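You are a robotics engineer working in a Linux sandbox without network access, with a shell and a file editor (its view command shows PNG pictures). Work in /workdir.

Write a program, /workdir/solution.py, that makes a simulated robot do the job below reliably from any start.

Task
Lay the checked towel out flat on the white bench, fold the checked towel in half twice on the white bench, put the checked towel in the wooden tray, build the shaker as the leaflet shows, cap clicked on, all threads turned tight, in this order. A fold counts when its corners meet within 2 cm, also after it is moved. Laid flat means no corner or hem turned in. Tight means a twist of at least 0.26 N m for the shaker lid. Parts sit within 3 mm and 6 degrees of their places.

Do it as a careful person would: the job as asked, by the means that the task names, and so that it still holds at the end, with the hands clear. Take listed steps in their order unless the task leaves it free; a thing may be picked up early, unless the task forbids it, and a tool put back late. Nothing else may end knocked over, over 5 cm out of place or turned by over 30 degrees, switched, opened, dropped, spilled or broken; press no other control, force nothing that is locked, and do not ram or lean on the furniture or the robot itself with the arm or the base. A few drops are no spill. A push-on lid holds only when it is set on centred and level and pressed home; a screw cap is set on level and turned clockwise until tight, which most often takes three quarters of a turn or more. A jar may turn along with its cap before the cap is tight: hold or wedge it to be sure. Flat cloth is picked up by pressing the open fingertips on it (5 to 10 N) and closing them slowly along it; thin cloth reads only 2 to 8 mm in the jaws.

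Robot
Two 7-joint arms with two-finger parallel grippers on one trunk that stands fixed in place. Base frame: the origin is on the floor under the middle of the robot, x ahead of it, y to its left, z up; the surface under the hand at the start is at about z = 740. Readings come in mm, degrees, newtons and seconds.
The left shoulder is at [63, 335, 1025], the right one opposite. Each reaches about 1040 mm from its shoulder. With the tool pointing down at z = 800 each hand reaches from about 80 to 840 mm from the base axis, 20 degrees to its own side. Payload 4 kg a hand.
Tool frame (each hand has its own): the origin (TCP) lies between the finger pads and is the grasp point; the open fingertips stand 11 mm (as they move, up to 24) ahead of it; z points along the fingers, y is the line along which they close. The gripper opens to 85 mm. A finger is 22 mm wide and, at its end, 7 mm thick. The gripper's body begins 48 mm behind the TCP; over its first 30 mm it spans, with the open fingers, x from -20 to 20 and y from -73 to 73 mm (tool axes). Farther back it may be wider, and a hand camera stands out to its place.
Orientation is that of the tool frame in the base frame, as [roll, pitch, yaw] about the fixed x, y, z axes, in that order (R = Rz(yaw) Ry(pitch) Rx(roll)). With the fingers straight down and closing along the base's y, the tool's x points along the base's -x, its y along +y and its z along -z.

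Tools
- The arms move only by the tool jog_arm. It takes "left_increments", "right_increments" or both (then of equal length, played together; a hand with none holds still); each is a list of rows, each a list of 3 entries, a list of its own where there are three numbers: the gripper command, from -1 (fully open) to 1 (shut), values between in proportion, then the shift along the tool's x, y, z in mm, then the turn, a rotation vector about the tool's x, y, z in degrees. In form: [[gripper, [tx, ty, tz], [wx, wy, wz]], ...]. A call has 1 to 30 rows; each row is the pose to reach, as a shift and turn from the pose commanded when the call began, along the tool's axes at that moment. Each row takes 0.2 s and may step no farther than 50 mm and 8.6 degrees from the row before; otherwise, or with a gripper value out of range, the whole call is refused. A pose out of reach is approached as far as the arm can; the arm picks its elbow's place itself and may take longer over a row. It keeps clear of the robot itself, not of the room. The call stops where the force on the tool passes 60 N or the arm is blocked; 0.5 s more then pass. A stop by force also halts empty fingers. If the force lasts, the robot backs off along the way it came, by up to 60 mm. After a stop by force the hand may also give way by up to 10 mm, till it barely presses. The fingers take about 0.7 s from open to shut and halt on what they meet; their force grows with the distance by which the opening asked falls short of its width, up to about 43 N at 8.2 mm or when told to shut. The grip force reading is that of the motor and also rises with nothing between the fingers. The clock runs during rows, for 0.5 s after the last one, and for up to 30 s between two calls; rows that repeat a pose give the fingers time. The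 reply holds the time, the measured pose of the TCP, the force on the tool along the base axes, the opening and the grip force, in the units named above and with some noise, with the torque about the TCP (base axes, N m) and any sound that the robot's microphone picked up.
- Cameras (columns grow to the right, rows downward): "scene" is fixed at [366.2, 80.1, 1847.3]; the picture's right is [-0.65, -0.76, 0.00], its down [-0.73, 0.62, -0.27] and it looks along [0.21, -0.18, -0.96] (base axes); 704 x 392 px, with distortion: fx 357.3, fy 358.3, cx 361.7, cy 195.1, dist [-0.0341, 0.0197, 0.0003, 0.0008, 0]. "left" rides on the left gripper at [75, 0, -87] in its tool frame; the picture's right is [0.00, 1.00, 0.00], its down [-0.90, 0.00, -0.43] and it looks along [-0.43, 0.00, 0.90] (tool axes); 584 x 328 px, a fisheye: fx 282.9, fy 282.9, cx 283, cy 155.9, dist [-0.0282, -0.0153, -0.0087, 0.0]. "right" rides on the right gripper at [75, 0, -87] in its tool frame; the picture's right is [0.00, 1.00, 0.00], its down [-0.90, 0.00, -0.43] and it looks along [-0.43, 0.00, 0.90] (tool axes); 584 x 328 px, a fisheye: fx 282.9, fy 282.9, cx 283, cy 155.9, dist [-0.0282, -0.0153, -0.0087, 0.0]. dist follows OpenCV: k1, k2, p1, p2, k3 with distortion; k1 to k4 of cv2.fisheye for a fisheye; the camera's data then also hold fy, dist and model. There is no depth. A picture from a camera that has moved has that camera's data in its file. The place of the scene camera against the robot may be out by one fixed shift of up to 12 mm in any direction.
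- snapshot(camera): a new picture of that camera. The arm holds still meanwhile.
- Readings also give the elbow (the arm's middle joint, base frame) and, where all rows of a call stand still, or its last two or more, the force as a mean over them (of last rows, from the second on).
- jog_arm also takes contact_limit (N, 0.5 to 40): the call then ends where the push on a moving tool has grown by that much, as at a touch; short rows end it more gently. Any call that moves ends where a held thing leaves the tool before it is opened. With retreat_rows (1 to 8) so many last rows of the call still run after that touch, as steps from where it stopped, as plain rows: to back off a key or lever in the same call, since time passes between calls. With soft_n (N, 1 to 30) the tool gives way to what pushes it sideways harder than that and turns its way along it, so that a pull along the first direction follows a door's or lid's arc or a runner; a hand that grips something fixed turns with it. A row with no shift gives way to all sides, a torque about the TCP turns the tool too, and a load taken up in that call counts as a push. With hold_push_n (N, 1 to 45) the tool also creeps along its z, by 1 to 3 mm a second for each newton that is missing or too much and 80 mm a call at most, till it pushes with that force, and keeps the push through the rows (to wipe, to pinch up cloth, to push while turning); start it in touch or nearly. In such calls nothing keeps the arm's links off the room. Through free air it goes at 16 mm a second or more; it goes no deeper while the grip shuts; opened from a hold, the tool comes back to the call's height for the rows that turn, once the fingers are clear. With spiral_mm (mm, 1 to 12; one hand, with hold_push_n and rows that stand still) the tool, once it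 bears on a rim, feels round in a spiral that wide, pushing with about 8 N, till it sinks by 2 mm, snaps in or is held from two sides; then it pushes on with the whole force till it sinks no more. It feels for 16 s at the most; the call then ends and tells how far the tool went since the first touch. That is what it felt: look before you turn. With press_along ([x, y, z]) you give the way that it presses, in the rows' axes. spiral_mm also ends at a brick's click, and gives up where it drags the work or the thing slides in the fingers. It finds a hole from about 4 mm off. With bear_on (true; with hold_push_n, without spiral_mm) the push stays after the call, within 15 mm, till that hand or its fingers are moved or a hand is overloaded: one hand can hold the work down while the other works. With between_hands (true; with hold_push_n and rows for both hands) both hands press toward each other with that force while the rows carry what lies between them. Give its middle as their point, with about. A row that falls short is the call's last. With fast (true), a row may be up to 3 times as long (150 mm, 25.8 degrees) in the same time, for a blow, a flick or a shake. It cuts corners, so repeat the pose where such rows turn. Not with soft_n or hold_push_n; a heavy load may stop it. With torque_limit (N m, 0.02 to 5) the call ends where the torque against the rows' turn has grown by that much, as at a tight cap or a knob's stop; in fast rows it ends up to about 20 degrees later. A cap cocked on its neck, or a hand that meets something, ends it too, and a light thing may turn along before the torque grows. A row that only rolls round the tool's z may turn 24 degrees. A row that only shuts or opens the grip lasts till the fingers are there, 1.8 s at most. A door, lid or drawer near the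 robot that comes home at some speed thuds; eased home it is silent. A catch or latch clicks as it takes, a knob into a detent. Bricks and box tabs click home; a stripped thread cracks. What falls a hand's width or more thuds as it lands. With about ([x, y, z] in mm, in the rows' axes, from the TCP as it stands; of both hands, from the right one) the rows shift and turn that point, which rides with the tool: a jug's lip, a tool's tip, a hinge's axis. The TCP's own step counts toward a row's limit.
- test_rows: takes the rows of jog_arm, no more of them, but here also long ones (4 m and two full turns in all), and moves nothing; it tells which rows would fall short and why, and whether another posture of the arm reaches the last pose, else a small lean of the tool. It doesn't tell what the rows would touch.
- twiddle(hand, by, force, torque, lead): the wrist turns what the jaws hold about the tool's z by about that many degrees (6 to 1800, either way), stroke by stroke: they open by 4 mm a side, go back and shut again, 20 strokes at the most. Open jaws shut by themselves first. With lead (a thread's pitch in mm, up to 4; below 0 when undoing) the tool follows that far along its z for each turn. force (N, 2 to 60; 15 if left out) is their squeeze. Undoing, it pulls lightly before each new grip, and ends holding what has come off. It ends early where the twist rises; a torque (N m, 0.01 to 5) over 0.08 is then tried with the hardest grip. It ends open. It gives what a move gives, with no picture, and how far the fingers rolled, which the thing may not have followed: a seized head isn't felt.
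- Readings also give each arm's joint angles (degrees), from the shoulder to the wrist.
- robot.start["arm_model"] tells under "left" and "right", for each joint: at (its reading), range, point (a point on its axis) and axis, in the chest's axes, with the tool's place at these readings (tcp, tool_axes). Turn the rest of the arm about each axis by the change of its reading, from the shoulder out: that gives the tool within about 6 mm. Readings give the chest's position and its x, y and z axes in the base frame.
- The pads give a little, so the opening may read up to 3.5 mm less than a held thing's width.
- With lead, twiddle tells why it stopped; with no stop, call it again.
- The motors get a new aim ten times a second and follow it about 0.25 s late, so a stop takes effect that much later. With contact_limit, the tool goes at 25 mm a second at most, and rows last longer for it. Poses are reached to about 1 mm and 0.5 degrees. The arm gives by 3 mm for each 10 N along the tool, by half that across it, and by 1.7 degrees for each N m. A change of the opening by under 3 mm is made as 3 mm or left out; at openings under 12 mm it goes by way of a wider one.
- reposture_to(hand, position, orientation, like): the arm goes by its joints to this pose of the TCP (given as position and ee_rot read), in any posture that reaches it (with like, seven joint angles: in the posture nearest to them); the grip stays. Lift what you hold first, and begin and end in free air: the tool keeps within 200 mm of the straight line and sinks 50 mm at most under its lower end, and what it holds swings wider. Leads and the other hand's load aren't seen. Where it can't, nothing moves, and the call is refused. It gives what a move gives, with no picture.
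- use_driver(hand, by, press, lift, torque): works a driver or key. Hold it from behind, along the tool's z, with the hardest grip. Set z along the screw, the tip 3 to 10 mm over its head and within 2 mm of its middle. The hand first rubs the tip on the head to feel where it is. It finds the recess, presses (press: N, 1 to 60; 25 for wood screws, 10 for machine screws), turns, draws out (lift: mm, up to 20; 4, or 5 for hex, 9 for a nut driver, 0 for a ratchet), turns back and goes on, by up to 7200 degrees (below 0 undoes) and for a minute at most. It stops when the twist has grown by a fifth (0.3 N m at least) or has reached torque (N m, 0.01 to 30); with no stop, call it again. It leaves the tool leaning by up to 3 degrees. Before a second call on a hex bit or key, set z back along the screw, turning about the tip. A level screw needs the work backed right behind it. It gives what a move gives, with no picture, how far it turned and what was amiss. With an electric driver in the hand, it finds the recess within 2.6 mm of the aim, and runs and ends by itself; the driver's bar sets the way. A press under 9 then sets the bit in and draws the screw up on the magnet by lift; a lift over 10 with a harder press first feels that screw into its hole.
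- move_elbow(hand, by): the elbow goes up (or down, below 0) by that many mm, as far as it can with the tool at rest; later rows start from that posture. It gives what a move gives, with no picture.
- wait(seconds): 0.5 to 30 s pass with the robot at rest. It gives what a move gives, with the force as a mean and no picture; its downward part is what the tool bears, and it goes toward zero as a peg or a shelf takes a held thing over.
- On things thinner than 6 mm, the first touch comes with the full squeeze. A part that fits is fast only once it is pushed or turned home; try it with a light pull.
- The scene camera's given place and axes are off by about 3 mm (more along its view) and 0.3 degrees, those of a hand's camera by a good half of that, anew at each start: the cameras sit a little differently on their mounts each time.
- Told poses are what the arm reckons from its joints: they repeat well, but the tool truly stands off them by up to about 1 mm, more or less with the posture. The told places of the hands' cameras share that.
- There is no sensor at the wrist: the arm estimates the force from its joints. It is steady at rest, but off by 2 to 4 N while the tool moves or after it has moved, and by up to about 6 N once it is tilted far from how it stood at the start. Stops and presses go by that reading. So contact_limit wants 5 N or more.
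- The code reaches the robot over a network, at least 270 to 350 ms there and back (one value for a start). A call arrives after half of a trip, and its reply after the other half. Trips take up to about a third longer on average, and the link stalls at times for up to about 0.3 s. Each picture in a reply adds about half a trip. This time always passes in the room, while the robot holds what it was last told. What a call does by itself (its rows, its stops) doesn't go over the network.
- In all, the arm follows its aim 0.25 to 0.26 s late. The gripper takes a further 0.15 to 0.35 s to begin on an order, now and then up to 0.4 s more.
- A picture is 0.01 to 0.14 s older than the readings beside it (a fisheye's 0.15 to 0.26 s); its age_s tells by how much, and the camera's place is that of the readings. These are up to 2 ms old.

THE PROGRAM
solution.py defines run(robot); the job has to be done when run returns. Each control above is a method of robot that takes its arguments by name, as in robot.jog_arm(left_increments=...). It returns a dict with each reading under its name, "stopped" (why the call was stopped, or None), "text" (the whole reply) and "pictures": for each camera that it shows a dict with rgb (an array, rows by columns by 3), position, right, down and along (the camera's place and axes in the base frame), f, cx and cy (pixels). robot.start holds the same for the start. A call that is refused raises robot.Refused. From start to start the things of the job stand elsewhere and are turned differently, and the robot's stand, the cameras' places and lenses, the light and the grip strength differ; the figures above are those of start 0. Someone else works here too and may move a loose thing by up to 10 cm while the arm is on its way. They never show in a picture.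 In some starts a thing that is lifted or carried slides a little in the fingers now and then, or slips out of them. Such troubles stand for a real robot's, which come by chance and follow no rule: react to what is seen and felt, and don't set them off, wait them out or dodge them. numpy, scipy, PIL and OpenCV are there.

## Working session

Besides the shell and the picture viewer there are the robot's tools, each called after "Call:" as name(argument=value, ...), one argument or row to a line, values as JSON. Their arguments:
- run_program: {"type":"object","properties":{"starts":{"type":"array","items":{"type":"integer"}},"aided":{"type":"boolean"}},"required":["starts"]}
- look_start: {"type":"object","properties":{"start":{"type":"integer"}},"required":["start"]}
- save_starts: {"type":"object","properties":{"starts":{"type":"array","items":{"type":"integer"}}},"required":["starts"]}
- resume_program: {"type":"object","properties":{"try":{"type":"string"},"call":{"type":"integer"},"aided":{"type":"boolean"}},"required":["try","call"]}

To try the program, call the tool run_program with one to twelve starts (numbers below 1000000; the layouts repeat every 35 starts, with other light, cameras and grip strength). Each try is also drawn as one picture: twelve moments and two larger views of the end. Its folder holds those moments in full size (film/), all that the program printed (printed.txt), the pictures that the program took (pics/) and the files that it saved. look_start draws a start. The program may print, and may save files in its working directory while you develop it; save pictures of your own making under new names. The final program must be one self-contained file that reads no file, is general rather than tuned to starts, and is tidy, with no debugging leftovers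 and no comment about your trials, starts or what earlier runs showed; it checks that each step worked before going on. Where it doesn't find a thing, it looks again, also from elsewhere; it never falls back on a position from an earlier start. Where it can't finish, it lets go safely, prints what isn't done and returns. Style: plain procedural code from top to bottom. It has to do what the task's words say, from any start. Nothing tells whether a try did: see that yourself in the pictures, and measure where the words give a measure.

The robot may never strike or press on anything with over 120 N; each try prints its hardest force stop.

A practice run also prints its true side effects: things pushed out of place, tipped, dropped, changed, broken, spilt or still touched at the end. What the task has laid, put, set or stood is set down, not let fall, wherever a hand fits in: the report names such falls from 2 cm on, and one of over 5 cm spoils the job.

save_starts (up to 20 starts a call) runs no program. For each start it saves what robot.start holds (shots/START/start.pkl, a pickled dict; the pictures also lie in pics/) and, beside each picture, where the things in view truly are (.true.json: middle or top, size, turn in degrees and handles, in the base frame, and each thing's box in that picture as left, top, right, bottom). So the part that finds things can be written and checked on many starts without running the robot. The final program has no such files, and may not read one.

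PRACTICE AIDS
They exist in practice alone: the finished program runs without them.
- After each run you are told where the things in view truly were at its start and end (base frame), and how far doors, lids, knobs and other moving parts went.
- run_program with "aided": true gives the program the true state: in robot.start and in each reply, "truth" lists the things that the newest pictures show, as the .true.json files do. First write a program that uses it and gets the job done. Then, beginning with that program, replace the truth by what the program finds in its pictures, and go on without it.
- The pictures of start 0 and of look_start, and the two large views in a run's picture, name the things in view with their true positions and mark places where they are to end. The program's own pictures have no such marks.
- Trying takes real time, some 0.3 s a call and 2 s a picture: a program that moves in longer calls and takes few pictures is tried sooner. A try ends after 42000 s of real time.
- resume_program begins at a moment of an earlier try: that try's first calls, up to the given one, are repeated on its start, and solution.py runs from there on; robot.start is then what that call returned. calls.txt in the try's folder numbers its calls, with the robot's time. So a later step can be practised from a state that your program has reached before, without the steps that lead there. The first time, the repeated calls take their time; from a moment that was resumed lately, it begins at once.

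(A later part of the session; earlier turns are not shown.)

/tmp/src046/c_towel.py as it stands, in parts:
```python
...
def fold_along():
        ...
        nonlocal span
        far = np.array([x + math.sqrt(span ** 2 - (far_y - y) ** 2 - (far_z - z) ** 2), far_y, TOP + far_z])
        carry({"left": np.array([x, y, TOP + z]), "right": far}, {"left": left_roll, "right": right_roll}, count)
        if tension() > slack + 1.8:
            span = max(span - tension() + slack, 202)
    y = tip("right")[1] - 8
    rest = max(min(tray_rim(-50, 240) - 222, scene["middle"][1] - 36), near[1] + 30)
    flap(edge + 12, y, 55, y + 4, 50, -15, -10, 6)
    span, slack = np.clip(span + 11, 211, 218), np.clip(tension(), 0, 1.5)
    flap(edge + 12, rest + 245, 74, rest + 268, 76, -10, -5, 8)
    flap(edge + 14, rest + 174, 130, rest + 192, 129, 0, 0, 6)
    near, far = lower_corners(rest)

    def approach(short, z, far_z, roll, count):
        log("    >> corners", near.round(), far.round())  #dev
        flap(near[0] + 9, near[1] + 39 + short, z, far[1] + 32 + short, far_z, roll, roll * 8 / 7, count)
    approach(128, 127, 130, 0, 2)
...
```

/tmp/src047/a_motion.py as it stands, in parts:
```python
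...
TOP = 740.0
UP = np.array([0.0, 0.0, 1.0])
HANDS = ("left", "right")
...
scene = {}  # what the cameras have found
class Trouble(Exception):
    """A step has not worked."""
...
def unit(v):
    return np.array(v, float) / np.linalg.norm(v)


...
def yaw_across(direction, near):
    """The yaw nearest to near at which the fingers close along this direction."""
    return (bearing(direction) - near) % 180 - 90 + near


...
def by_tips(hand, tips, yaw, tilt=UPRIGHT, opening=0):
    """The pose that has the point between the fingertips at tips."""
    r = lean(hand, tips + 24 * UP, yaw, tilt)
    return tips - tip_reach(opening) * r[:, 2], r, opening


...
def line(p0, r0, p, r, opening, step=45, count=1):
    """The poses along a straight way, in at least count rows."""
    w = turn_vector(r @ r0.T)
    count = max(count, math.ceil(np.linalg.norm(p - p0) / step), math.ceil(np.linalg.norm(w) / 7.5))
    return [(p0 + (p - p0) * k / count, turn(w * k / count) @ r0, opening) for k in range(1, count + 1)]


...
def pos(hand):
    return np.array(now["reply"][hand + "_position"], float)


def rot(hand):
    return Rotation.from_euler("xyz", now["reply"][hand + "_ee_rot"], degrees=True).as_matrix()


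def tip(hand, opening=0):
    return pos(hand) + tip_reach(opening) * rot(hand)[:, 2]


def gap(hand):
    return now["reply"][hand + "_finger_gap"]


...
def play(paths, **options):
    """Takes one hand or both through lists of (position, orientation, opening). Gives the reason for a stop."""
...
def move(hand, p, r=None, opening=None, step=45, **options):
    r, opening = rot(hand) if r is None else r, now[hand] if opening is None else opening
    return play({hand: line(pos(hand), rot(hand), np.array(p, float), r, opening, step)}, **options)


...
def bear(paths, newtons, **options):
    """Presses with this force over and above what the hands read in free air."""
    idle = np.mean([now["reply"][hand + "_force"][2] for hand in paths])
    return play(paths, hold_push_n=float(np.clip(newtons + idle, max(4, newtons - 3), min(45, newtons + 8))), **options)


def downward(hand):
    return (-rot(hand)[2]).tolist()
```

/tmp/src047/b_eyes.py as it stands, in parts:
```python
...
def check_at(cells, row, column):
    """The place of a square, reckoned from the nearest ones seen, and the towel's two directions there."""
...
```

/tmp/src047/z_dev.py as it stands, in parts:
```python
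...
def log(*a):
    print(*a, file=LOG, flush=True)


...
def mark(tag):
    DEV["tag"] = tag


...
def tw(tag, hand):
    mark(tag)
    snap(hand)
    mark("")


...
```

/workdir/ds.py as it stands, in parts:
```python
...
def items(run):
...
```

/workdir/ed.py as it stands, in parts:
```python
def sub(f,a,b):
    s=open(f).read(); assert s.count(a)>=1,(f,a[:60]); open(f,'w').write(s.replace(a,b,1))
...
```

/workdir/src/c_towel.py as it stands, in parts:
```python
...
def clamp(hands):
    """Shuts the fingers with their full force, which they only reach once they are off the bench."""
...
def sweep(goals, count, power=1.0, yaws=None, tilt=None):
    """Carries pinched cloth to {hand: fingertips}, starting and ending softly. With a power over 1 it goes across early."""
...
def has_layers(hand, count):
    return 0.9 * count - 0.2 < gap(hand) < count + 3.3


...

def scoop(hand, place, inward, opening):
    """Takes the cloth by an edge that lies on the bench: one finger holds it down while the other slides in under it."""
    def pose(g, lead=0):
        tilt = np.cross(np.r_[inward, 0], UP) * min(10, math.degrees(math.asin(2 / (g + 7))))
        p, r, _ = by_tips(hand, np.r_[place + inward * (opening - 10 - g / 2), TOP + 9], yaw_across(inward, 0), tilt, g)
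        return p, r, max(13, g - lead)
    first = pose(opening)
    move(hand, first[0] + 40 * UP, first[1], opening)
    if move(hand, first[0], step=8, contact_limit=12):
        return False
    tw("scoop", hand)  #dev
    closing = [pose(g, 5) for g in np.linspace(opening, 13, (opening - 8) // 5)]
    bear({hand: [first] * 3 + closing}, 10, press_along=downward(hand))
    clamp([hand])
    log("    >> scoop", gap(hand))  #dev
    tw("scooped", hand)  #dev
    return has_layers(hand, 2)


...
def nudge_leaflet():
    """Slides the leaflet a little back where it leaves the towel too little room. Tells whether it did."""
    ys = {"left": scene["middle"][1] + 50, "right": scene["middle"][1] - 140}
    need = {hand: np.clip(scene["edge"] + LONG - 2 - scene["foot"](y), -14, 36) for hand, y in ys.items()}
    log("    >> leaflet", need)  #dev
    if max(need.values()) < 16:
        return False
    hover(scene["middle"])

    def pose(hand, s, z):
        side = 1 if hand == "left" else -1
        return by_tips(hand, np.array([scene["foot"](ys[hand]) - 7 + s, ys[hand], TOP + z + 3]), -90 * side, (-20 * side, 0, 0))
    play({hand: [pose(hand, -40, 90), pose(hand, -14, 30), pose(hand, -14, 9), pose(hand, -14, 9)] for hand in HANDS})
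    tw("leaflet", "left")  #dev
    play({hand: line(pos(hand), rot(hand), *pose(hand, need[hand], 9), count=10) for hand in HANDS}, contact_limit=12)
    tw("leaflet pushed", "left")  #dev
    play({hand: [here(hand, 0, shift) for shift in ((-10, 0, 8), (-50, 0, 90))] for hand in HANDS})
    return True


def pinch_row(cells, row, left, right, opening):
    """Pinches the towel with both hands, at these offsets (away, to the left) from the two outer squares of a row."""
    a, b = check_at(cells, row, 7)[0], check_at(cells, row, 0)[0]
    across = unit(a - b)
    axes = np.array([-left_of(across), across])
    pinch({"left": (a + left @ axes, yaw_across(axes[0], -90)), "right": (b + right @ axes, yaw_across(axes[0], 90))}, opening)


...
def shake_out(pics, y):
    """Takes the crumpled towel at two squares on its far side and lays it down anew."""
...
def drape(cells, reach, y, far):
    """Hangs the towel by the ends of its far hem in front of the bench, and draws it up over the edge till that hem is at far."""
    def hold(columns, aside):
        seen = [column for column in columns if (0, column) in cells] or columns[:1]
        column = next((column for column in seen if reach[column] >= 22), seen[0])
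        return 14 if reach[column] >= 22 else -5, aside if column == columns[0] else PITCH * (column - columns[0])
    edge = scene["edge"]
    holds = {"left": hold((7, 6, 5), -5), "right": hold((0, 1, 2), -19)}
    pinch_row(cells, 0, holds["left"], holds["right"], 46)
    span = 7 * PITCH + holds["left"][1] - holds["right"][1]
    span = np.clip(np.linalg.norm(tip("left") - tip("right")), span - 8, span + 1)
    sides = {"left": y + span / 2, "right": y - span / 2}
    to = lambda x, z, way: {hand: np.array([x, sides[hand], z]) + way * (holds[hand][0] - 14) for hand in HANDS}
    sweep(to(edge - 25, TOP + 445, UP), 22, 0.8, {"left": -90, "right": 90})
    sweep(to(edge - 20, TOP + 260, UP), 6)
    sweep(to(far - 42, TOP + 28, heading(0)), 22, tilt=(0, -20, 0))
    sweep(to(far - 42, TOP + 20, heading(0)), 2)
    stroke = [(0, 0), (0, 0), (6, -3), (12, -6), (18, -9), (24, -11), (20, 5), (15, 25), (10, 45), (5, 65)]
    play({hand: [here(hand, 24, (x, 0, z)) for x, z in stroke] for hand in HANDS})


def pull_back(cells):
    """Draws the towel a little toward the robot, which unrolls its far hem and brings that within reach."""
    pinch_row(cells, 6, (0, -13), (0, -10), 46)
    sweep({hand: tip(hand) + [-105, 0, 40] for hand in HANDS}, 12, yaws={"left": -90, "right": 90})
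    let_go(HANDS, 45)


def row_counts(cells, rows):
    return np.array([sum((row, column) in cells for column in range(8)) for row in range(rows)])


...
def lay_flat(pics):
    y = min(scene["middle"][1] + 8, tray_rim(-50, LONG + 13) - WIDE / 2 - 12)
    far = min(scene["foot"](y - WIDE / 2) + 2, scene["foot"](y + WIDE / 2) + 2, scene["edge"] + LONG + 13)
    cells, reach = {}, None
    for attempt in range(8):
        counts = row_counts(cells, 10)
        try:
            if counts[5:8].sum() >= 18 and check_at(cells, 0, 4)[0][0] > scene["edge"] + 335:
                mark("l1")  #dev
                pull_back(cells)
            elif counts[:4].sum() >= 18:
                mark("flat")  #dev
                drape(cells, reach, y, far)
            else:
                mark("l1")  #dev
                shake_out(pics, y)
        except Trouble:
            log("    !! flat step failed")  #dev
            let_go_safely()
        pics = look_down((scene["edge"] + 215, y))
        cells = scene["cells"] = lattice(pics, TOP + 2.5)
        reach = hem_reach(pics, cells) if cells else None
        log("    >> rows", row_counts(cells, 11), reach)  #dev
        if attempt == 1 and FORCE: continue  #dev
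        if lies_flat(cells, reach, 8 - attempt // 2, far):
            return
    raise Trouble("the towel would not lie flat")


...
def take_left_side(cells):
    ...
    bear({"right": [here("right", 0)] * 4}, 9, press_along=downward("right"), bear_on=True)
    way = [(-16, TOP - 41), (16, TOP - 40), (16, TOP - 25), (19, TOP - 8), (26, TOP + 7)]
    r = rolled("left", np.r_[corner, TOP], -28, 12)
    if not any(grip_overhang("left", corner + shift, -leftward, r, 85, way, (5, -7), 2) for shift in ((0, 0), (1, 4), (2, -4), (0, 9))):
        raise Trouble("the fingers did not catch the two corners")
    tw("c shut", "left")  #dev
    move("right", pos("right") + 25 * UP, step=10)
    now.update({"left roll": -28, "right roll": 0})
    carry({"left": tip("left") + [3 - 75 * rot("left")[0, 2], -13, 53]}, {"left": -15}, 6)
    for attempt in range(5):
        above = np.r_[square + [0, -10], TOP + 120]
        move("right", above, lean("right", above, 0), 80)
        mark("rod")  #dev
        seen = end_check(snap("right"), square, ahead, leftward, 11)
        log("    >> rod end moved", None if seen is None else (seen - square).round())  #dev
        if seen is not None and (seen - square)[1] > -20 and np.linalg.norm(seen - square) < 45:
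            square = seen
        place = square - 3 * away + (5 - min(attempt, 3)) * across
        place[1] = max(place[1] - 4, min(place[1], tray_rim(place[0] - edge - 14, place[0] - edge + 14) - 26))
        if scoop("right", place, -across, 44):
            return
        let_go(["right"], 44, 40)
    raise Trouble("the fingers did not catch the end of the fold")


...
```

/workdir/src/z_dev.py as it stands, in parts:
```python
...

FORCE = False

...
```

View /tmp/v.png

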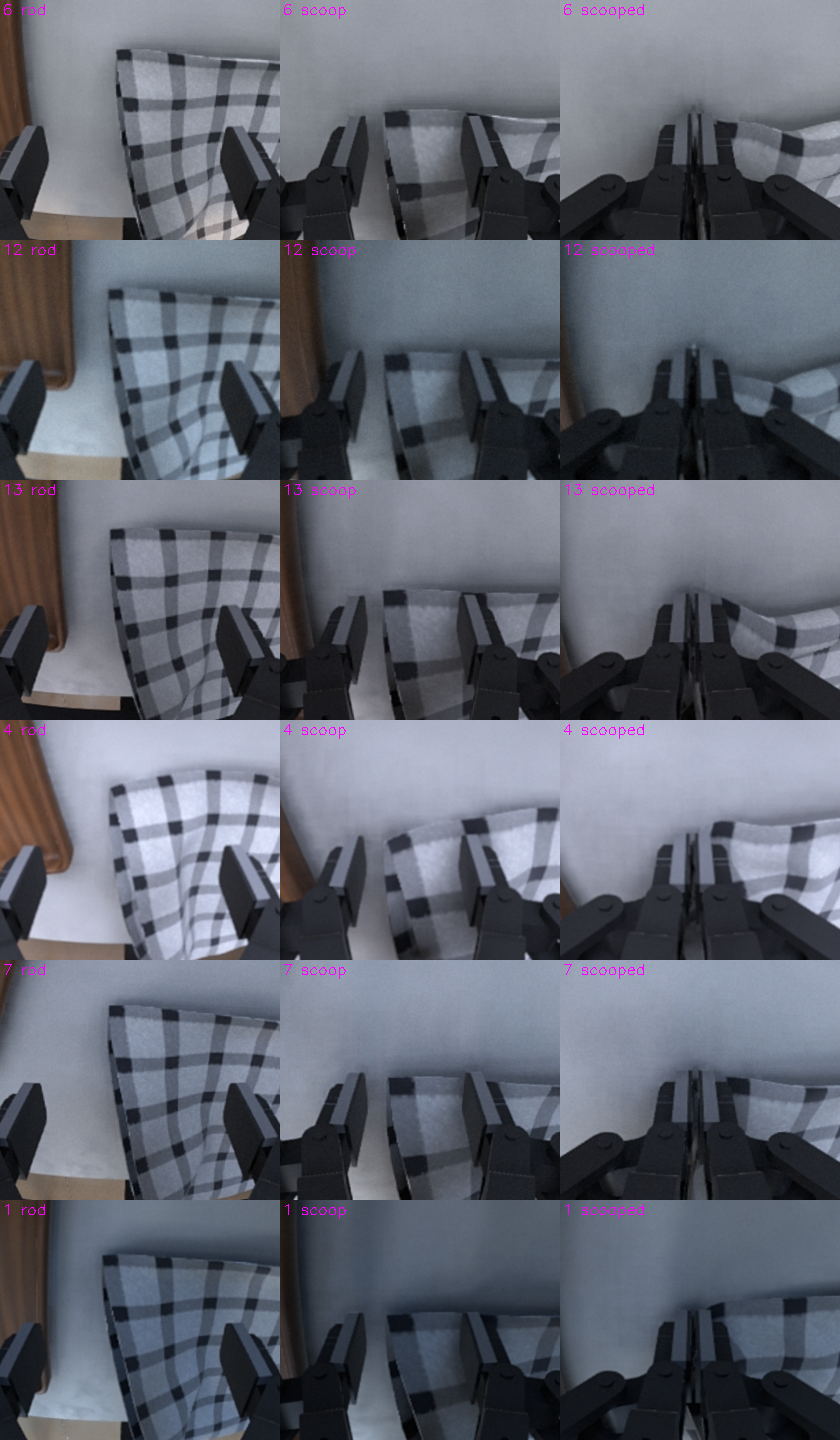

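```bash
cd /workdir; cat > /tmp/q2.py <<'E'
import re,sys,glob,ast
import numpy as np
from scipy.spatial.transform import Rotation as R
O=[]
for run in sys.argv[1].split(','):
  for f in sorted(glob.glob('/workdir/runs/%03d_start*/log.txt'%int(run))):
    L=open(f).read().split('\n')
    T={};P={};ten=[];cur={};rod=None;ov=0;side=None
    for i,l in enumerate(L):
        m=re.match(r'\s+>> scene \[.*?\] ([\d.]+)',l)
        if m: edge=float(m[1])
        m=re.match(r'\d+ t \S+ (\w) (\[.*?\]) (\[.*?\]) F (\[.*?\]) gap (\S+) (\S+)',l)
        if m:
            p=np.array(ast.literal_eval(m[2]));r=R.from_euler('xyz',ast.literal_eval(m[3]),degrees=True).as_matrix()
            cur[m[1]]=(p,r,np.array(ast.literal_eval(m[4])),float(m[5]))
            if 'flap/carry' in l and m[1]=='r': ten.append((cur['l'][2][0]-cur['r'][2][0])/2)
        m=re.match(r'\s+TW (.*?) \d+ (\[\[.*?\]\])',l)
        if m and (m[1]!='under' or 'c shut' not in T): T[m[1]]=np.array(ast.literal_eval(m[2]),float);P[m[1]]=dict(cur)
        m=re.search(r'rod end moved (.*)',l)
        if m and rod is None: rod=m[1]
        m=re.search(r'left side (.*)',l)
        if m: side=m[1]
        if '>> overhang' in l and 'c shut' not in T: ov+=1
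    if len(ten)<3: continue
    p,r,_,_=P['c shut']['l'];tips=p+24*r[:,2];c=T['c shut'];f1=T['f1']
    a=(c[0]-tips)@r; d=(c[3]-tips)@r
    ps,rs,_,_=P['scooped']['r']; pl,rl,_,_=P['scooped']['l']
    dA=ps+24*rs[:,2]-T['scooped'][0]
    O.append((max(ten[1:3])-ten[0],f"{f.split('/')[3].replace('_start',':'):9} dten {max(ten[1:3])-ten[0]:4.1f} n{ov} rod {rod:12} side {side:3} tips-f1D {(tips-f1[3])[:2].round()} tips-f1A {(tips-f1[0])[:2].round()} zD {f1[3,2]-740:.0f} A {a[[0,2]].round()} D {d[[0,2]].round()} far-A {dA.round()} {np.linalg.norm(dA):.0f} dA {(c[0]-f1[0])[:2]}"))
for o in sorted(O): print(o[1])
E
python3 /tmp/q2.py 43,44,46,47
```

```text
047:4     dten -0.8 n1 rod [7. 5.]      side 1   tips-f1D [ 10. -31.] tips-f1A [ 11. -39.] zD -2 A [  5. -40.] D [  0. -40.] far-A [180.  16. -95.] 204 dA [ 25. -21.]
046:27    dten -0.8 n1 rod [7. 2.]      side 2   tips-f1D [  3. -26.] tips-f1A [  5. -36.] zD -5 A [ 16. -38.] D [ 10. -36.] far-A [179.  11. -98.] 205 dA [ 29. -18.]
047:30    dten -0.5 n1 rod [5. 3.]      side 3   tips-f1D [  8. -27.] tips-f1A [  8. -37.] zD -5 A [ -1. -36.] D [ -4. -31.] far-A [193.  15. -92.] 214 dA [ 16. -21.]
043:1056  dten -0.4 n1 rod [2. 2.]      side 3   tips-f1D [  4. -30.] tips-f1A [  5. -39.] zD -4 A [  6. -40.] D [  2. -39.] far-A [182.  13. -93.] 205 dA [ 19. -22.]
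046:17    dten -0.3 n1 rod [8. 5.]      side 1   tips-f1D [  4. -32.] tips-f1A [  5. -39.] zD -4 A [  5. -40.] D [  3. -40.] far-A [193.  13. -97.] 216 dA [ 18. -20.]
047:8     dten -0.3 n1 rod [7. 5.]      side -1  tips-f1D [  9. -32.] tips-f1A [  9. -40.] zD -5 A [  5. -39.] D [ -1. -41.] far-A [189.  17. -99.] 214 dA [ 22. -22.]
046:9     dten -0.2 n1 rod [0. 4.]      side 1   tips-f1D [  5. -33.] tips-f1A [  5. -40.] zD -3 A [  3. -40.] D [  1. -40.] far-A [189.  11. -96.] 212 dA [ 16. -21.]
046:28    dten -0.1 n1 rod [1. 3.]      side 2   tips-f1D [  5. -30.] tips-f1A [  7. -34.] zD -2 A [  4. -38.] D [  3. -40.] far-A [187.  10. -97.] 210 dA [ 19. -16.]
047:27    dten  0.1 n1 rod [11.  4.]    side -8  tips-f1D [  8. -29.] tips-f1A [  7. -39.] zD -6 A [ 12. -44.] D [  9. -44.] far-A [ 186.   12. -104.] 214 dA [ 28. -19.]
046:33    dten  0.1 n1 rod [2. 5.]      side 4   tips-f1D [  5. -31.] tips-f1A [  6. -41.] zD -5 A [ -1. -36.] D [ -2. -34.] far-A [194.  16. -92.] 215 dA [ 12. -23.]
043:1074  dten  0.2 n1 rod [2. 5.]      side -3  tips-f1D [  4. -28.] tips-f1A [  2. -37.] zD -6 A [  1. -36.] D [  3. -35.] far-A [186.  18. -95.] 210 dA [ 11. -21.]
046:14    dten  0.3 n1 rod [11.  6.]    side -3  tips-f1D [  5. -30.] tips-f1A [  5. -37.] zD -6 A [  9. -39.] D [  6. -40.] far-A [194.  13. -98.] 218 dA [ 22. -20.]
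043:1055  dten  0.3 n1 rod [2. 7.]      side 0   tips-f1D [  5. -35.] tips-f1A [  8. -41.] zD -2 A [  8. -40.] D [  4. -41.] far-A [180.  15. -99.] 206 dA [ 24. -23.]
043:1062  dten  0.4 n1 rod [2. 2.]      side 1   tips-f1D [  4. -32.] tips-f1A [  2. -40.] zD -5 A [  6. -39.] D [  2. -40.] far-A [181.  14. -95.] 205 dA [ 16. -22.]
046:22    dten  0.6 n1 rod [5. 2.]      side 3   tips-f1D [  2. -27.] tips-f1A [  4. -36.] zD -6 A [  2. -35.] D [  3. -34.] far-A [194.  13. -95.] 217 dA [ 13. -20.]
046:3     dten  0.6 n1 rod [4. 5.]      side 1   tips-f1D [  6. -30.] tips-f1A [  6. -37.] zD -1 A [  5. -39.] D [  3. -40.] far-A [190.  14. -98.] 214 dA [ 19. -20.]
047:1     dten  0.6 n1 rod [1. 8.]      side -2  tips-f1D [ 12. -31.] tips-f1A [ 14. -40.] zD 0 A [  5. -41.] D [ -2. -40.] far-A [186.  15. -99.] 211 dA [ 27. -22.]
044:1114  dten  0.6 n1 rod [4. 4.]      side -1  tips-f1D [  2. -30.] tips-f1A [  2. -38.] zD -9 A [  1. -36.] D [  1. -37.] far-A [186.  15. -96.] 210 dA [ 10. -21.]
047:10    dten  0.8 n1 rod [6. 9.]      side -6  tips-f1D [  7. -30.] tips-f1A [  7. -40.] zD -9 A [  2. -39.] D [  1. -36.] far-A [190.  19. -98.] 215 dA [ 17. -22.]
047:7     dten  0.8 n1 rod [9. 4.]      side 4   tips-f1D [ 11. -29.] tips-f1A [ 13. -38.] zD -2 A [  5. -40.] D [ -0. -39.] far-A [ 191.   12. -100.] 216 dA [ 25. -20.]
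043:1081  dten  0.8 n1 rod [0. 8.]      side 2   tips-f1D [  4. -32.] tips-f1A [  5. -40.] zD -5 A [ -0. -38.] D [ -1. -35.] far-A [188.  21. -94.] 211 dA [ 13. -22.]
044:1103  dten  0.9 n1 rod [-18. -40.]  side 6   tips-f1D [  1. -25.] tips-f1A [  0. -37.] zD -4 A [  1. -32.] D [ -1. -29.] far-A [201.  12. -86.] 219 dA [  8. -22.]
047:11    dten  0.9 n1 rod [ 2. -0.]    side 3   tips-f1D [  9. -25.] tips-f1A [  8. -35.] zD -2 A [  3. -38.] D [  1. -38.] far-A [189.   8. -94.] 212 dA [ 19. -17.]
043:1084  dten  1.0 n1 rod [8. 9.]      side -2  tips-f1D [  1. -30.] tips-f1A [  2. -41.] zD -4 A [ 15. -45.] D [ 13. -48.] far-A [179.   4. -94.] 202 dA [ 26. -15.]
044:1101  dten  1.0 n1 rod [4. 4.]      side 0   tips-f1D [  6. -28.] tips-f1A [  7. -35.] zD -3 A [ -0. -36.] D [ -2. -37.] far-A [186.  11. -97.] 210 dA [ 14. -18.]
044:1119  dten  1.0 n3 rod [8. 0.]      side 2   tips-f1D [  3. -29.] tips-f1A [  3. -39.] zD -6 A [ 13. -45.] D [ 16. -50.] far-A [ 177.   14. -102.] 205 dA [ 25. -20.]
046:2     dten  1.0 n1 rod [0. 6.]      side 5   tips-f1D [  5. -28.] tips-f1A [  6. -38.] zD -3 A [  4. -39.] D [  1. -39.] far-A [ 190.   15. -100.] 215 dA [ 18. -20.]
046:20    dten  1.1 n1 rod [5. 7.]      side 3   tips-f1D [  4. -29.] tips-f1A [  3. -39.] zD -7 A [  3. -36.] D [ -1. -35.] far-A [195.  15. -92.] 216 dA [ 13. -22.]
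046:23    dten  1.1 n1 rod [5. 4.]      side 2   tips-f1D [  4. -31.] tips-f1A [  3. -39.] zD -4 A [  6. -39.] D [  3. -40.] far-A [192.  11. -97.] 215 dA [ 17. -21.]
043:1054  dten  1.4 n1 rod [6. 1.]      side -8  tips-f1D [  3. -30.] tips-f1A [  6. -39.] zD -6 A [  4. -38.] D [  7. -40.] far-A [187.  13. -98.] 211 dA [ 17. -22.]
044:1094  dten  1.4 n1 rod [4. 9.]      side 3   tips-f1D [  5. -30.] tips-f1A [  5. -40.] zD -4 A [  8. -39.] D [  5. -41.] far-A [181.  17. -97.] 206 dA [ 20. -22.]
044:1104  dten  1.8 n1 rod [3. 8.]      side 5   tips-f1D [  6. -28.] tips-f1A [  6. -38.] zD -2 A [  3. -39.] D [  2. -39.] far-A [187.  15. -96.] 211 dA [ 17. -20.]
044:1115  dten  1.8 n1 rod [1. 8.]      side -2  tips-f1D [  4. -31.] tips-f1A [  6. -41.] zD -5 A [  3. -39.] D [  0. -38.] far-A [182.  17. -95.] 206 dA [ 18. -23.]
047:5     dten  2.7 n1 rod [-4.  3.]    side 18  tips-f1D [ 10. -10.] tips-f1A [ 10. -34.] zD -6 A [ -4. -32.] D [-10. -14.] far-A [191.  10. -91.] 212 dA [ 13. -19.]
043:1076  dten  2.8 n1 rod [-0.  4.]    side 3   tips-f1D [  6. -30.] tips-f1A [  6. -40.] zD -2 A [  2. -40.] D [  0. -39.] far-A [179.  25. -93.] 203 dA [ 16. -21.]
043:1058  dten  3.1 n1 rod [-2.  2.]    side 4   tips-f1D [  4. -28.] tips-f1A [  4. -38.] zD -6 A [  1. -35.] D [ -1. -33.] far-A [185.  13. -89.] 206 dA [ 12. -22.]
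046:0     dten  3.2 n1 rod [1. 2.]      side 1   tips-f1D [  4. -30.] tips-f1A [  4. -37.] zD -4 A [  5. -39.] D [  1. -39.] far-A [191.  13. -96.] 214 dA [ 17. -20.]
043:1083  dten  3.5 n1 rod [-1.  6.]    side -1  tips-f1D [  4. -32.] tips-f1A [  6. -40.] zD -2 A [  2. -38.] D [  1. -40.] far-A [183.  16. -97.] 208 dA [ 16. -23.]
044:1087  dten  3.6 n1 rod [2. 7.]      side -2  tips-f1D [  5. -29.] tips-f1A [  5. -38.] zD -5 A [  3. -38.] D [ -0. -39.] far-A [185.  12. -93.] 208 dA [ 16. -21.]
047:6     dten  3.7 n1 rod [ 3. -3.]    side 1   tips-f1D [  7. -28.] tips-f1A [ 10. -33.] zD -5 A [  1. -36.] D [  2. -39.] far-A [190.   5. -91.] 211 dA [ 19. -16.]
044:1098  dten  3.8 n1 rod [1. 8.]      side 2   tips-f1D [  5. -32.] tips-f1A [  4. -40.] zD -5 A [  4. -39.] D [ -1. -40.] far-A [180.  17. -95.] 204 dA [ 16. -22.]
043:1052  dten  4.5 n1 rod [-2.  5.]    side -2  tips-f1D [  6. -31.] tips-f1A [  8. -40.] zD -2 A [ -1. -38.] D [ -0. -39.] far-A [189.  11. -93.] 211 dA [ 14. -22.]
047:12    dten  4.6 n1 rod [5. 2.]      side 0   tips-f1D [  9. -33.] tips-f1A [ 10. -38.] zD -4 A [  6. -38.] D [ -1. -39.] far-A [187.   9. -95.] 210 dA [ 24. -21.]
047:13    dten  4.7 n1 rod [4. 2.]      side 3   tips-f1D [ 10. -29.] tips-f1A [  9. -37.] zD -3 A [  7. -37.] D [  1. -39.] far-A [183.  10. -95.] 206 dA [ 24. -20.]
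044:1107  dten  5.0 n1 rod [2. 3.]      side 2   tips-f1D [  6. -29.] tips-f1A [  8. -35.] zD -1 A [  3. -38.] D [  2. -39.] far-A [186.  11. -95.] 209 dA [ 18. -18.]
043:1077  dten  5.4 n1 rod [4. 4.]      side 3   tips-f1D [  3. -33.] tips-f1A [  5. -44.] zD -3 A [ 16. -47.] D [ 11. -50.] far-A [173.  -0. -96.] 198 dA [ 31. -14.]
044:1088  dten  6.0 n1 rod [ 2. -1.]    side -8  tips-f1D [  3. -25.] tips-f1A [ -1. -32.] zD -5 A [  5. -37.] D [  2. -39.] far-A [183.   9. -93.] 206 dA [ 12. -16.]
```

```bash
cd /workdir; for f in runs/04[4-7]_start*/log.txt; do if grep -q "TW leaflet" $f; then echo "== $f"; grep -E ">> (scene|leaflet|foot)" $f | cut -c1-110; grep -A8 -E "TW leaflet" $f | grep LF | tr '\n' ' '; echo; grep "nudge_leaflet" $f | sed -n '3,4p' | sed 's/q \[.*el \[[^]]*\]//' | cut -c1-190; grep -m1 "TW flat" $f; fi; done; grep -n "def leaflet_foot" -A32 src/b_eyes.py; grep -n "def spread_towel" -A14 src/*.py
```

```text
== runs/044_start1094/log.txt
    >> scene [ 488. -199.] 280.6 [700, 692] (array([482.40273575, 141.34044265]), np.float64(-3.0))
    >> leaflet {'left': np.float64(33.29901230373332), 'right': np.float64(28.323687205587703)}
    >> foot [718, 710]
   LF [805.0, -263.0, 873.0] -89.0 0    LF [826.0, -263.0, 873.0] -88.0 0 
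22 t 60.5 l [718.0, -138.3, 773.1] [-173, -24, -92] F [-0.6, -2.0, 1.3] gap 0.0 19.0  spread_towel/nudge_leaflet 
22 t 60.5 r [720.0, -346.9, 774.7] [180, -20, 90] F [-1.3, -0.8, 2.9] gap 0.0 19.0  spread_towel/nudge_leaflet 
   TW flat 50 [[715, -33, 747], [700, -345, 741], [267, -363, 738], [263, -47, 731]] 1.0 759.0
== runs/044_start1101/log.txt
    >> scene [ 538. -148.] 331.0 [754, 754] (array([555.60250819, 120.38578927]), np.float64(1.5))
    >> leaflet {'left': np.float64(24.0), 'right': np.float64(24.0)}
    >> foot [764, 764]
   LF [863.0, -284.0, 873.0] -91.0 0    LF [879.0, -284.0, 873.0] -89.0 0 
25 t 68.4 l [767.4, -87.0, 774.1] [-168, -26, -94] F [0.0, -0.6, -0.4] gap 0.0 13.0  spread_towel/nudge_leaflet 
25 t 68.4 r [772.3, -296.0, 776.4] [179, -20, 90] F [-3.2, -0.8, 4.7] gap 0.0 13.0  spread_towel/nudge_leaflet 
   TW flat 53 [[765, 16, 741], [772, -291, 741], [316, -302, 738], [314, 13, 734]] 1.0 749.0
== runs/044_start1103/log.txt
    >> scene [589. -46.] 380.6 [810, 785] (array([578.52014917, 281.51435025]), np.float64(15.0))
    >> leaflet {'left': np.float64(33.836134989780476), 'right': np.float64(18.88281069310301)}
    >> foot [820, 804]
   LF [916.0, -142.0, 873.0] -85.0 0    LF [928.0, -144.0, 873.0] -87.0 0 
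31 t 84.2 l [815.6, 14.4, 774.1] [-165, -25, -96] F [-2.9, 0.0, 2.3] gap 0.0 26.3  spread_towel/nudge_leaflet 
31 t 84.2 r [817.6, -195.1, 773.2] [172, -21, 93] F [-0.3, -2.0, -2.7] gap 0.0 22.6  spread_towel/nudge_leaflet 
   TW flat 58 [[808, 119, 747], [809, -193, 741], [360, -202, 727], [367, 112, 721]] 0.99 750.0
== runs/044_start1115/log.txt
    >> scene [442. -98.] 231.2 [652, 652] (array([419.82627502, 213.82028193]), np.float64(-10.5))
    >> leaflet {'left': np.float64(26.0), 'right': np.float64(26.0)}
    >> foot [676, 676]
   LF [756.0, -185.0, 873.0] -90.0 0    LF [780.0, -185.0, 873.0] -90.0 0 
35 t 84.7 l [670.6, -39.8, 774.8] [-180, -20, -90] F [-2.6, -0.5, -0.1] gap 0.0 17.5  spread_towel/nudge_leaflet 
35 t 84.7 r [671.0, -246.7, 773.7] [180, -20, 90] F [-1.9, -1.0, 0.6] gap 0.0 17.9  spread_towel/nudge_leaflet 
   TW flat 62 [[681, 68, 741], [684, -242, 741], [230, -253, 741], [227, 61, 741]] 1.0 751.0
== runs/045_start20/log.txt
    >> scene [ 447. -151.] 229.9 [649, 665] (array([468.7535375 , 153.15207646]), np.float64(-3.0))
    >> leaflet {'left': np.float64(17.321972503935285), 'right': np.float64(27.279450567713184)}
    >> foot [663, 671]
   LF [762.0, -171.0, 873.0] -93.0 0    LF [774.0, -170.0, 873.0] -92.0 0 
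13 t 33.3 l [659.7, -92.8, 774.3] [180, -20, -90] F [0.5, 0.1, -1.5] gap 0.0 18.2  release_trials/nudge_leaflet stopped in row 9 (right hand): the force on the tool changed by as much as was
13 t 33.3 r [656.4, -299.6, 774.8] [180, -20, 90] F [1.6, 0.5, -1.3] gap 0.0 25.4  release_trials/nudge_leaflet stopped in row 9 (right hand): the force on the tool changed by as much as was
   TW flat 43 [[659, 10, 744], [666, -299, 741], [213, -311, 728], [217, 3, 724]] 1.0 750.0
== runs/045_start9/log.txt
    >> scene [ 492. -202.] 281.5 [703, 694] (array([485.69828578, 142.34255143]), np.float64(-3.0))
    >> leaflet {'left': np.float64(31.298326718751582), 'right': np.float64(26.323001620605964)}
    >> foot [721, 712]
   LF [805.0, -263.0, 873.0] -89.0 0    LF [826.0, -262.0, 873.0] -88.0 0 
20 t 48.7 l [718.7, -142.2, 773.4] [-172, -25, -93] F [0.1, -0.8, 0.2] gap 0.0 34.0  release_trials/nudge_leaflet 
20 t 48.7 r [721.2, -349.7, 774.6] [180, -20, 90] F [-1.6, -1.1, 0.7] gap 0.0 33.6  release_trials/nudge_leaflet 
   TW flat 52 [[715, -38, 741], [715, -348, 741], [262, -355, 728], [268, -42, 723]] 1.0 747.0
== runs/046_start20/log.txt
    >> scene [ 447. -151.] 230.0 [647, 663] (array([468.82615071, 153.43956254]), np.float64(-3.0))
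    >> leaflet {'left': np.float64(22.324717195931044), 'right': np.float64(32.28219525970894)}
    >> foot [675, 675]
   LF [762.0, -171.0, 873.0] -93.0 0    LF [783.0, -170.0, 873.0] -90.0 0 
13 t 33.8 l [672.7, -92.4, 774.3] [-180, -20, -90] F [-0.5, 0.3, -1.7] gap 0.0 18.0  spread_towel/nudge_leaflet 
13 t 33.8 r [673.0, -298.6, 774.9] [180, -20, 90] F [0.2, 0.9, -0.9] gap 0.0 25.8  spread_towel/nudge_leaflet 
   TW flat 40 [[675, 11, 743], [676, -299, 741], [218, -302, 740], [222, 11, 741]] 1.0 749.0
== runs/046_start9/log.txt
    >> scene [ 492. -202.] 281.0 [700, 692] (array([485.58362026, 142.30396019]), np.float64(-3.0))
    >> leaflet {'left': np.float64(36.0), 'right': np.float64(31.323687205587703)}
    >> foot [724, 716]
   LF [805.0, -263.0, 873.0] -89.0 0    LF [828.0, -263.0, 873.0] -88.0 0 
20 t 50.2 l [720.7, -141.7, 774.5] [-172, -25, -93] F [-1.7, -1.1, 0.6] gap 0.0 34.0  spread_towel/nudge_leaflet 
20 t 50.2 r [723.4, -349.0, 775.5] [180, -20, 90] F [-2.3, 0.9, 0.6] gap 0.0 32.5  spread_towel/nudge_leaflet 
   TW flat 48 [[711, -37, 742], [713, -345, 741], [260, -354, 729], [262, -39, 727]] 0.99 748.0
== runs/047_start10/log.txt
    >> scene [488. -96.] 278.2 [726, 677] (array([557.76573574, 207.95769306]), np.float64(19.5))
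    >> leaflet {'left': np.float64(34.44554723628278), 'right': np.float64(4.352503574620869)}
    >> foot [740, 715]
   LF [829.0, -195.0, 873.0] -81.0 0    LF [847.0, -196.0, 873.0] -85.0 0 
28 t 75.4 l [720.6, -37.4, 774.6] [-180, -20, -90] F [-1.9, -0.3, 4.2] gap 0.0 27.0  spread_towel/nudge_leaflet 
28 t 75.4 r [720.6, -244.9, 773.4] [-180, -20, 90] F [-1.7, -0.7, -2.0] gap 0.0 26.5  spread_towel/nudge_leaflet 
   TW flat 55 [[709, 71, 742], [718, -239, 741], [263, -252, 729], [266, 61, 724]] 1.0 749.0
== runs/047_start12/log.txt
    >> scene [540. -95.] 330.0 [774, 733] (array([598.15917833, 192.53693623]), np.float64(-3.0))
    >> leaflet {'left': np.float64(33.254724377323896), 'right': np.float64(8.240749835718702)}
    >> foot [783, 759]
   LF [870.0, -174.0, 873.0] -83.0 0    LF [884.0, -174.0, 873.0] -86.0 0 
16 t 32.3 l [770.5, -35.6, 775.2] [-172, -24, -93] F [-2.0, 0.7, 4.4] gap 0.0 31.7  spread_towel/nudge_leaflet 
16 t 32.3 r [773.3, -243.9, 773.5] [-180, -20, 90] F [-0.8, 1.7, 1.0] gap 0.0 30.8  spread_towel/nudge_leaflet 
   TW flat 43 [[717, 66, 741], [770, -231, 741], [319, -275, 739], [314, 38, 718]] 0.97 759.0
== runs/047_start13/log.txt
    >> scene [487. -98.] 281.2 [712, 745] (array([521.12680823, 213.59275639]), np.float64(-3.0))
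    >> leaflet {'left': np.float64(-2.596725096221803), 'right': np.float64(17.373079604256645)}
    >> foot [726, 751]
   LF [826.0, -210.0, 873.0] -96.0 0    LF [838.0, -210.0, 873.0] -95.0 0 
19 t 60.0 l [724.1, -39.6, 774.7] [-180, -20, -90] F [-1.5, 0.4, -1.8] gap 0.0 34.2  spread_towel/nudge_leaflet 
19 t 60.0 r [724.6, -246.6, 777.0] [179, -20, 90] F [-5.3, -0.8, 4.3] gap 0.0 33.8  spread_towel/nudge_leaflet 
   TW flat 47 [[725, 64, 745], [726, -245, 741], [269, -252, 741], [269, 62, 741]] 1.0 748.0
== runs/047_start30/log.txt
    >> scene [439. -97.] 231.6 [657, 641] (array([417.42441613, 215.23978858]), np.float64(-10.5))
    >> leaflet {'left': np.float64(35.57647389221859), 'right': np.float64(25.61899582844069)}
    >> foot [677, 677]
   LF [756.0, -185.0, 873.0] -90.0 0    LF [784.0, -185.0, 873.0] -90.0 0 
34 t 73.5 l [674.3, -38.6, 775.4] [-180, -20, -90] F [-3.0, 0.5, 2.0] gap 0.0 21.2  spread_towel/nudge_leaflet 
34 t 73.5 r [674.8, -244.9, 775.1] [180, -20, 90] F [0.8, -0.4, -0.9] gap 0.0 16.8  spread_towel/nudge_leaflet 
   TW flat 62 [[672, 67, 742], [678, -243, 741], [220, -254, 740], [219, 60, 738]] 1.0 748.0
== runs/047_start8/log.txt
    >> scene [588. -96.] 379.0 [820, 796] (array([597.84535442, 244.13244306]), np.float64(-10.5))
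    >> leaflet {'left': np.float64(24.799028607986543), 'right': np.float64(9.845704311309078)}
    >> foot [824, 800]
   LF [932.0, -222.0, 873.0] -85.0 0    LF [935.0, -223.0, 873.0] -86.0 0 
22 t 61.1 l [815.5, -35.3, 773.3] [-161, -27, -98] F [-3.5, -0.5, 2.7] gap 0.0 25.6  spread_towel/nudge_leaflet 
22 t 61.1 r [818.4, -244.1, 774.5] [171, -20, 93] F [-0.9, 0.2, 0.0] gap 0.0 25.5  spread_towel/nudge_leaflet 
   TW flat 51 [[795, 67, 741], [794, -235, 755], [372, -252, 705], [376, 62, 703]] 0.95 755.0
311:def leaflet_foot(pics, y, near, far):
312-    """The first long edge behind the work: a function that gives its x at any y."""
313-    xs = np.arange(near, far, 2.0)
314-    turns = np.arange(-24, 25, 1.5)
315-    share = np.array([line_strength(pics, (0, y) + heading(0)[:2] * near, a, xs - near, np.arange(-150, 151, 5.0)) for a in turns])
316-    if share.max() < 0.33:
317-        return lambda at: far + 0 * at
318-    best = share.max(1).argmax()
319-    x = xs[np.flatnonzero(share[best] > 0.5 * share.max())[0]]
320-    a = math.radians(turns[best])
321-    return lambda at: near + (x - near) / math.cos(a) - math.tan(a) * (at - y)
322-
323-
324-def tray_pose(pics, centre, edge):
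325-    """The middle of the tray and the heading of its long side."""
326-    points = grid(centre, 360, TOP + 20, 4.0)
327-    likes = np.array([sample(pic, points, hue(pic, "tray")) for pic in pics])
328-    seen = np.isfinite(likes) & (points[..., 0] > edge + 15)
329-    like = np.where(seen, 2 * likes - 1, 0).sum(0) / np.maximum(seen.sum(0), 1)
330-    plate = grid((0, 0), 200, 0, 4.0)
331-    best = (0,)
332-    for angle in np.arange(-45, 45, 1.5):
333-        out = np.maximum(abs(plate @ heading(angle)) - 145, abs(plate @ heading(angle + 90)) - 110)
334-        kernel = np.clip(-out / 2, -1, 1) * (out < 16) * np.where(out < -16, 0.3, 1)
335-        score = cv2.filter2D(np.float32(like), -1, np.float32(kernel / abs(kernel).sum()), borderType=cv2.BORDER_CONSTANT)
336-        i, j = np.unravel_index(score.argmax(), score.shape)
337-        best = max(best, (score[i, j], angle, i, j))
338-    return (points[best[2:]][:2], best[1]) if best[0] > 0.3 else None
339-
340-
341-def hem_reach(pics, cells):
342-    """How far the stripes run on beyond the far row of squares, column by column."""
343-    reach = []
src/d_shaker.py:501:def spread_towel():
src/d_shaker.py-502-    pics = find_scene()
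src/d_shaker.py-503-    if make_room(pics) | nudge_tray() | nudge_leaflet():
src/d_shaker.py-504-        pics = look_down(scene["middle"])
src/d_shaker.py-505-        scene["foot"] = leaflet_foot(pics, scene["middle"][1], scene["edge"] + 385, scene["edge"] + 560)
src/d_shaker.py-506-        log("    >> foot", [round(scene["foot"](scene["middle"][1] + y)) for y in (-156, 156)])  #dev
src/d_shaker.py-507-    lay_flat(pics)
src/d_shaker.py-508-
src/d_shaker.py-509-
src/d_shaker.py-510-def let_go_safely():
src/d_shaker.py-511-    """Lowers what the hands hold till it is borne, opens them and draws them back."""
src/d_shaker.py-512-    holding = [hand for hand in HANDS if now[hand] == 0 and gap(hand) > 0.4 and not (hand == "left" and scene.get("held"))]
src/d_shaker.py-513-    hanging = [hand for hand in holding if gap(hand) < 7 and pos(hand)[2] > TOP + 170]
src/d_shaker.py-514-    try:
src/d_shaker.py-515-        if hanging:
```

```bash
cd /workdir; cp /tmp/src046/c_towel.py src/c_towel.py; sed -n 495,546p src/d_shaker.py; cat > /tmp/e2.py <<'E'
import sys; sys.path.insert(0,'/workdir')
from ed import *
# scoop: the edge is drawn straight before the fingers shut
sub(C,'''def scoop(hand, place, inward, opening):
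    """Takes the cloth by an edge that lies on the bench: one finger holds it down while the other slides in under it."""
    def pose(g, lead=0):
        tilt = np.cross(np.r_[inward, 0], UP) * min(10, math.degrees(math.asin(2 / (g + 7))))
        p, r, _ = by_tips(hand, np.r_[place + inward * (opening - 10 - g / 2), TOP + 9], yaw_across(inward, 0), tilt, g)
        return p, r, max(13, g - lead)
    first = pose(opening)
    move(hand, first[0] + 40 * UP, first[1], opening)
    if move(hand, first[0], step=8, contact_limit=12):
        return False
    tw("scoop", hand)  #dev
    closing = [pose(g, 5) for g in np.linspace(opening, 13, (opening - 8) // 5)]
    bear({hand: [first] * 3 + closing}, 10, press_along=downward(hand))
    clamp([hand])
    log("    >> scoop", gap(hand))  #dev
    tw("scooped", hand)  #dev
    return has_layers(hand, 2)
''','''def scoop(place, inward, opening):
    """The right hand takes the far end of the edge that the left holds up: one finger holds it down while the other slides in under it.
    That slackens the edge, so the left hand draws it straight before the fingers shut."""
    def pose(g, lead=0):
        tilt = np.cross(np.r_[inward, 0], UP) * min(10, math.degrees(math.asin(2 / (g + 7))))
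        p, r, _ = by_tips("right", np.r_[place + inward * (opening - 10 - g / 2), TOP + 9], yaw_across(inward, 0), tilt, g)
        return p, r, max(13, g - lead)
    first, slack = pose(opening), pos("left")
    move("right", first[0] + 40 * UP, first[1], opening)
    if move("right", first[0], step=8, contact_limit=12):
        return False
    tw("scoop", "right")  #dev
    closing = [pose(g, 5) for g in np.linspace(opening, 13, (opening - 8) // 5)]
    bear({"right": [first] * 3 + closing}, 10, press_along=downward("right"), bear_on=True)
    tw("raised", "right")  #dev
    move("left", slack + 10 * unit(tip("left") - tip("right")), step=3)
    tw("drawn", "right")  #dev
    clamp(["right"])
    log("    >> scoop", gap("right"))  #dev
    tw("scooped", "right")  #dev
    if has_layers("right", 2):
        return True
    move("left", slack, step=3)
    return False
''')
sub(C,'if scoop("right", place, -across, 44):','if scoop(place, -across, 44):')
sub(C,'np.clip(span + 11, 211, 218)','np.clip(span + 2, 211, 218)')
sub(C,'''{"left": -15}, 6)
    for attempt''','''{"left": -15}, 6)
    if gap("left") < 2.05:
        raise Trouble("one of the two corners slipped out of the fingers")
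    for attempt''')
# unrolling
sub(C,'''def pull_back(cells):
    """Draws the towel a little toward the robot, which unrolls its far hem and brings that within reach."""
    pinch_row(cells, 6, (0, -13), (0, -10), 46)
    sweep({hand: tip(hand) + [-105, 0, 40] for hand in HANDS}, 12, yaws={"left": -90, "right": 90})''',
'''def pull_back(cells, row, by):
    """Draws the towel a little toward the robot, which unrolls its far hem and brings that within reach."""
    pinch_row(cells, row, (0, -13), (0, -10), 46)
    sweep({hand: tip(hand) + [-by, 0, 0.4 * by] for hand in HANDS}, 12, yaws={"left": -90, "right": 90})''')
sub(C,'''        counts = row_counts(cells, 10)
        try:
            if counts[5:8].sum() >= 18 and check_at(cells, 0, 4)[0][0] > scene["edge"] + 335:
                mark("l1")  #dev
                pull_back(cells)
            elif counts[:4].sum() >= 18:
                mark("flat")  #dev
                drape(cells, reach, y, far)
            else:
                mark("l1")  #dev
                shake_out(pics, y)
''','''        counts = row_counts(cells, 10)
        depth = check_at(cells, 0, 4)[0][0] - scene["edge"] if cells else 0
        try:
            mark("l1")  #dev
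            if counts[5:8].sum() >= 18 and depth > 335:
                pull_back(cells, 6, 105)
            elif counts[:4].sum() < 18:
                shake_out(pics, y)
            elif depth > 245 and (min(reach[[0, 7]]) < 22 or (reach < 22).sum() > 1 or UNROLL and attempt == 1):
                pull_back(cells, 2, 80)
            else:
                mark("flat")  #dev
                drape(cells, reach, y, far)
''')
sub(C,'hold((7, 6, 5), -5), "right": hold((0, 1, 2), -19)','hold((7, 6), -5), "right": hold((0, 1), -19)')
sub(C,'''    play({hand: line(pos(hand), rot(hand), *pose(hand, need[hand], 9), count=10) for hand in HANDS}, contact_limit=12)''',
'''    goals = {hand: pose(hand, need[hand] + 50 * pose(hand, need[hand], 9)[1][0, 2], 9) for hand in HANDS}
    play({hand: line(pos(hand), rot(hand), *goal, count=10) for hand, goal in goals.items()}, contact_limit=12)''')
sub(Z,'FORCE = False','FORCE = UNROLL = False')
E
python3 /tmp/e2.py; grep -n "def hem_reach" -A16 src/b_eyes.py;  grep -n "def check_at" -A14 src/b_eyes.py
```

```text
    release_bottle()
    tw("end", "right")  #dev


# ---------------------------------------------------------------- the job

def spread_towel():
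    pics = find_scene()
    if make_room(pics) | nudge_tray() | nudge_leaflet():
        pics = look_down(scene["middle"])
        scene["foot"] = leaflet_foot(pics, scene["middle"][1], scene["edge"] + 385, scene["edge"] + 560)
        log("    >> foot", [round(scene["foot"](scene["middle"][1] + y)) for y in (-156, 156)])  #dev
    lay_flat(pics)


def let_go_safely():
    """Lowers what the hands hold till it is borne, opens them and draws them back."""
    holding = [hand for hand in HANDS if now[hand] == 0 and gap(hand) > 0.4 and not (hand == "left" and scene.get("held"))]
    hanging = [hand for hand in holding if gap(hand) < 7 and pos(hand)[2] > TOP + 170]
    try:
        if hanging:
            ahead = max(0, scene["edge"] + 250 - min(pos(hand)[0] for hand in hanging))
            glide({hand: here(hand, 0, (ahead, 0, 0)) for hand in hanging})
        for hand in holding:
            move(hand, pos(hand) - UP * max(0, tip(hand)[2] - TOP - 15), step=5, contact_limit=8)
    except (Trouble, now["robot"].Refused):
        print("What the hands hold could not be lowered all the way.")
    for hand in reversed(HANDS):
        try:
            jaws(hand, min(85, gap(hand) + 25))
            move(hand, pos(hand) - 70 * rot(hand)[:, 2] + 30 * UP, step=20)
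        except (Trouble, now["robot"].Refused):
            print(f"The {hand} hand could not be drawn back.")


def run(robot):
    for memory in (now, aim, scene, loose):
        memory.clear()
    now.update(robot=robot, reply=robot.start, heard="", left=85, right=85)
    scene.update(bias=np.zeros(2))
    loose.update(dict.fromkeys(PARTS))
    steps = [("laying the towel flat", spread_towel), ("the first fold", fold_across), ("the second fold", fold_along),
             ("putting the towel in the tray", put_in_tray), ("building the shaker", build_shaker)]
    return dev_run(steps)  #dev
    for k, (_, step) in enumerate(steps):
        try:
            step()
        except (Trouble, robot.Refused) as trouble:
            let_go_safely()
            print(f"Stopped: {trouble}. Not done: {', '.join(name for name, _ in steps[k:])}.")
            return
    print("The towel lies folded in the tray and the shaker is built.")
341:def hem_reach(pics, cells):
342-    """How far the stripes run on beyond the far row of squares, column by column."""
343-    reach = []
344-    for column in range(8):
345-        p, u, w = check_at(cells, 0, column)
346-        points = np.array([[np.r_[p + u * k + w * s, TOP + 3] for s in range(-16, 17, 2)] for k in range(10, 48, 2)])
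347-        pic = max(pics, key=lambda q: (np.isfinite(sample(q, points)).sum(), -np.linalg.norm(q["position"][:2] - p)))
348-        grey = sample(pic, points).mean(-1)
349-        sides = grey[:, -3:].mean(1) if column < 7 else grey[:, :3].mean(1)
350-        ended = grey[:, 5:12].min(1) > 0.8 * np.minimum(sides, grey[:, :3].mean(1))
351-        reach.append(8 + 2 * np.argmax(np.r_[ended[:-2] & ended[2:], True]))
352-    return np.array(reach)
353-
354-
355-def end_check(pic, guess, along, across, slack=6):
356-    """The square near guess that lies farthest along and across."""
357-    dots = [p for p in dark_checks(pic, TOP + 4) if np.linalg.norm(p - guess) < 125]
260:def check_at(cells, row, column):
261-    """The place of a square, reckoned from the nearest ones seen, and the towel's two directions there."""
262-    index, places = np.array(list(cells), float), np.array(list(cells.values()))
263-    away = abs(index - [row, column]) @ [1, 1.5]
264-    weight = 1 / (1 + away[:, None] ** 2 / 9)
265-    axes = np.linalg.lstsq(np.c_[index, np.ones(len(index))] * weight, places * weight, rcond=None)[0][:2]
266-    k = away.argmin()
267-    return places[k] + ([row, column] - index[k]) @ axes, -unit(axes[0]), unit(axes[1])
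268-
269-
270-def towel_outline(pics, centre, half):
271-    """Points of the bench that the towel covers."""
272-    points = grid(centre, half, TOP + 3, 2.0)
273-    dots = np.array([p for pic in pics for p in dark_checks(pic, TOP + 3)]).reshape(-1, 2)
274-    apart = np.linalg.norm(dots[:, None] - dots, axis=-1)
```

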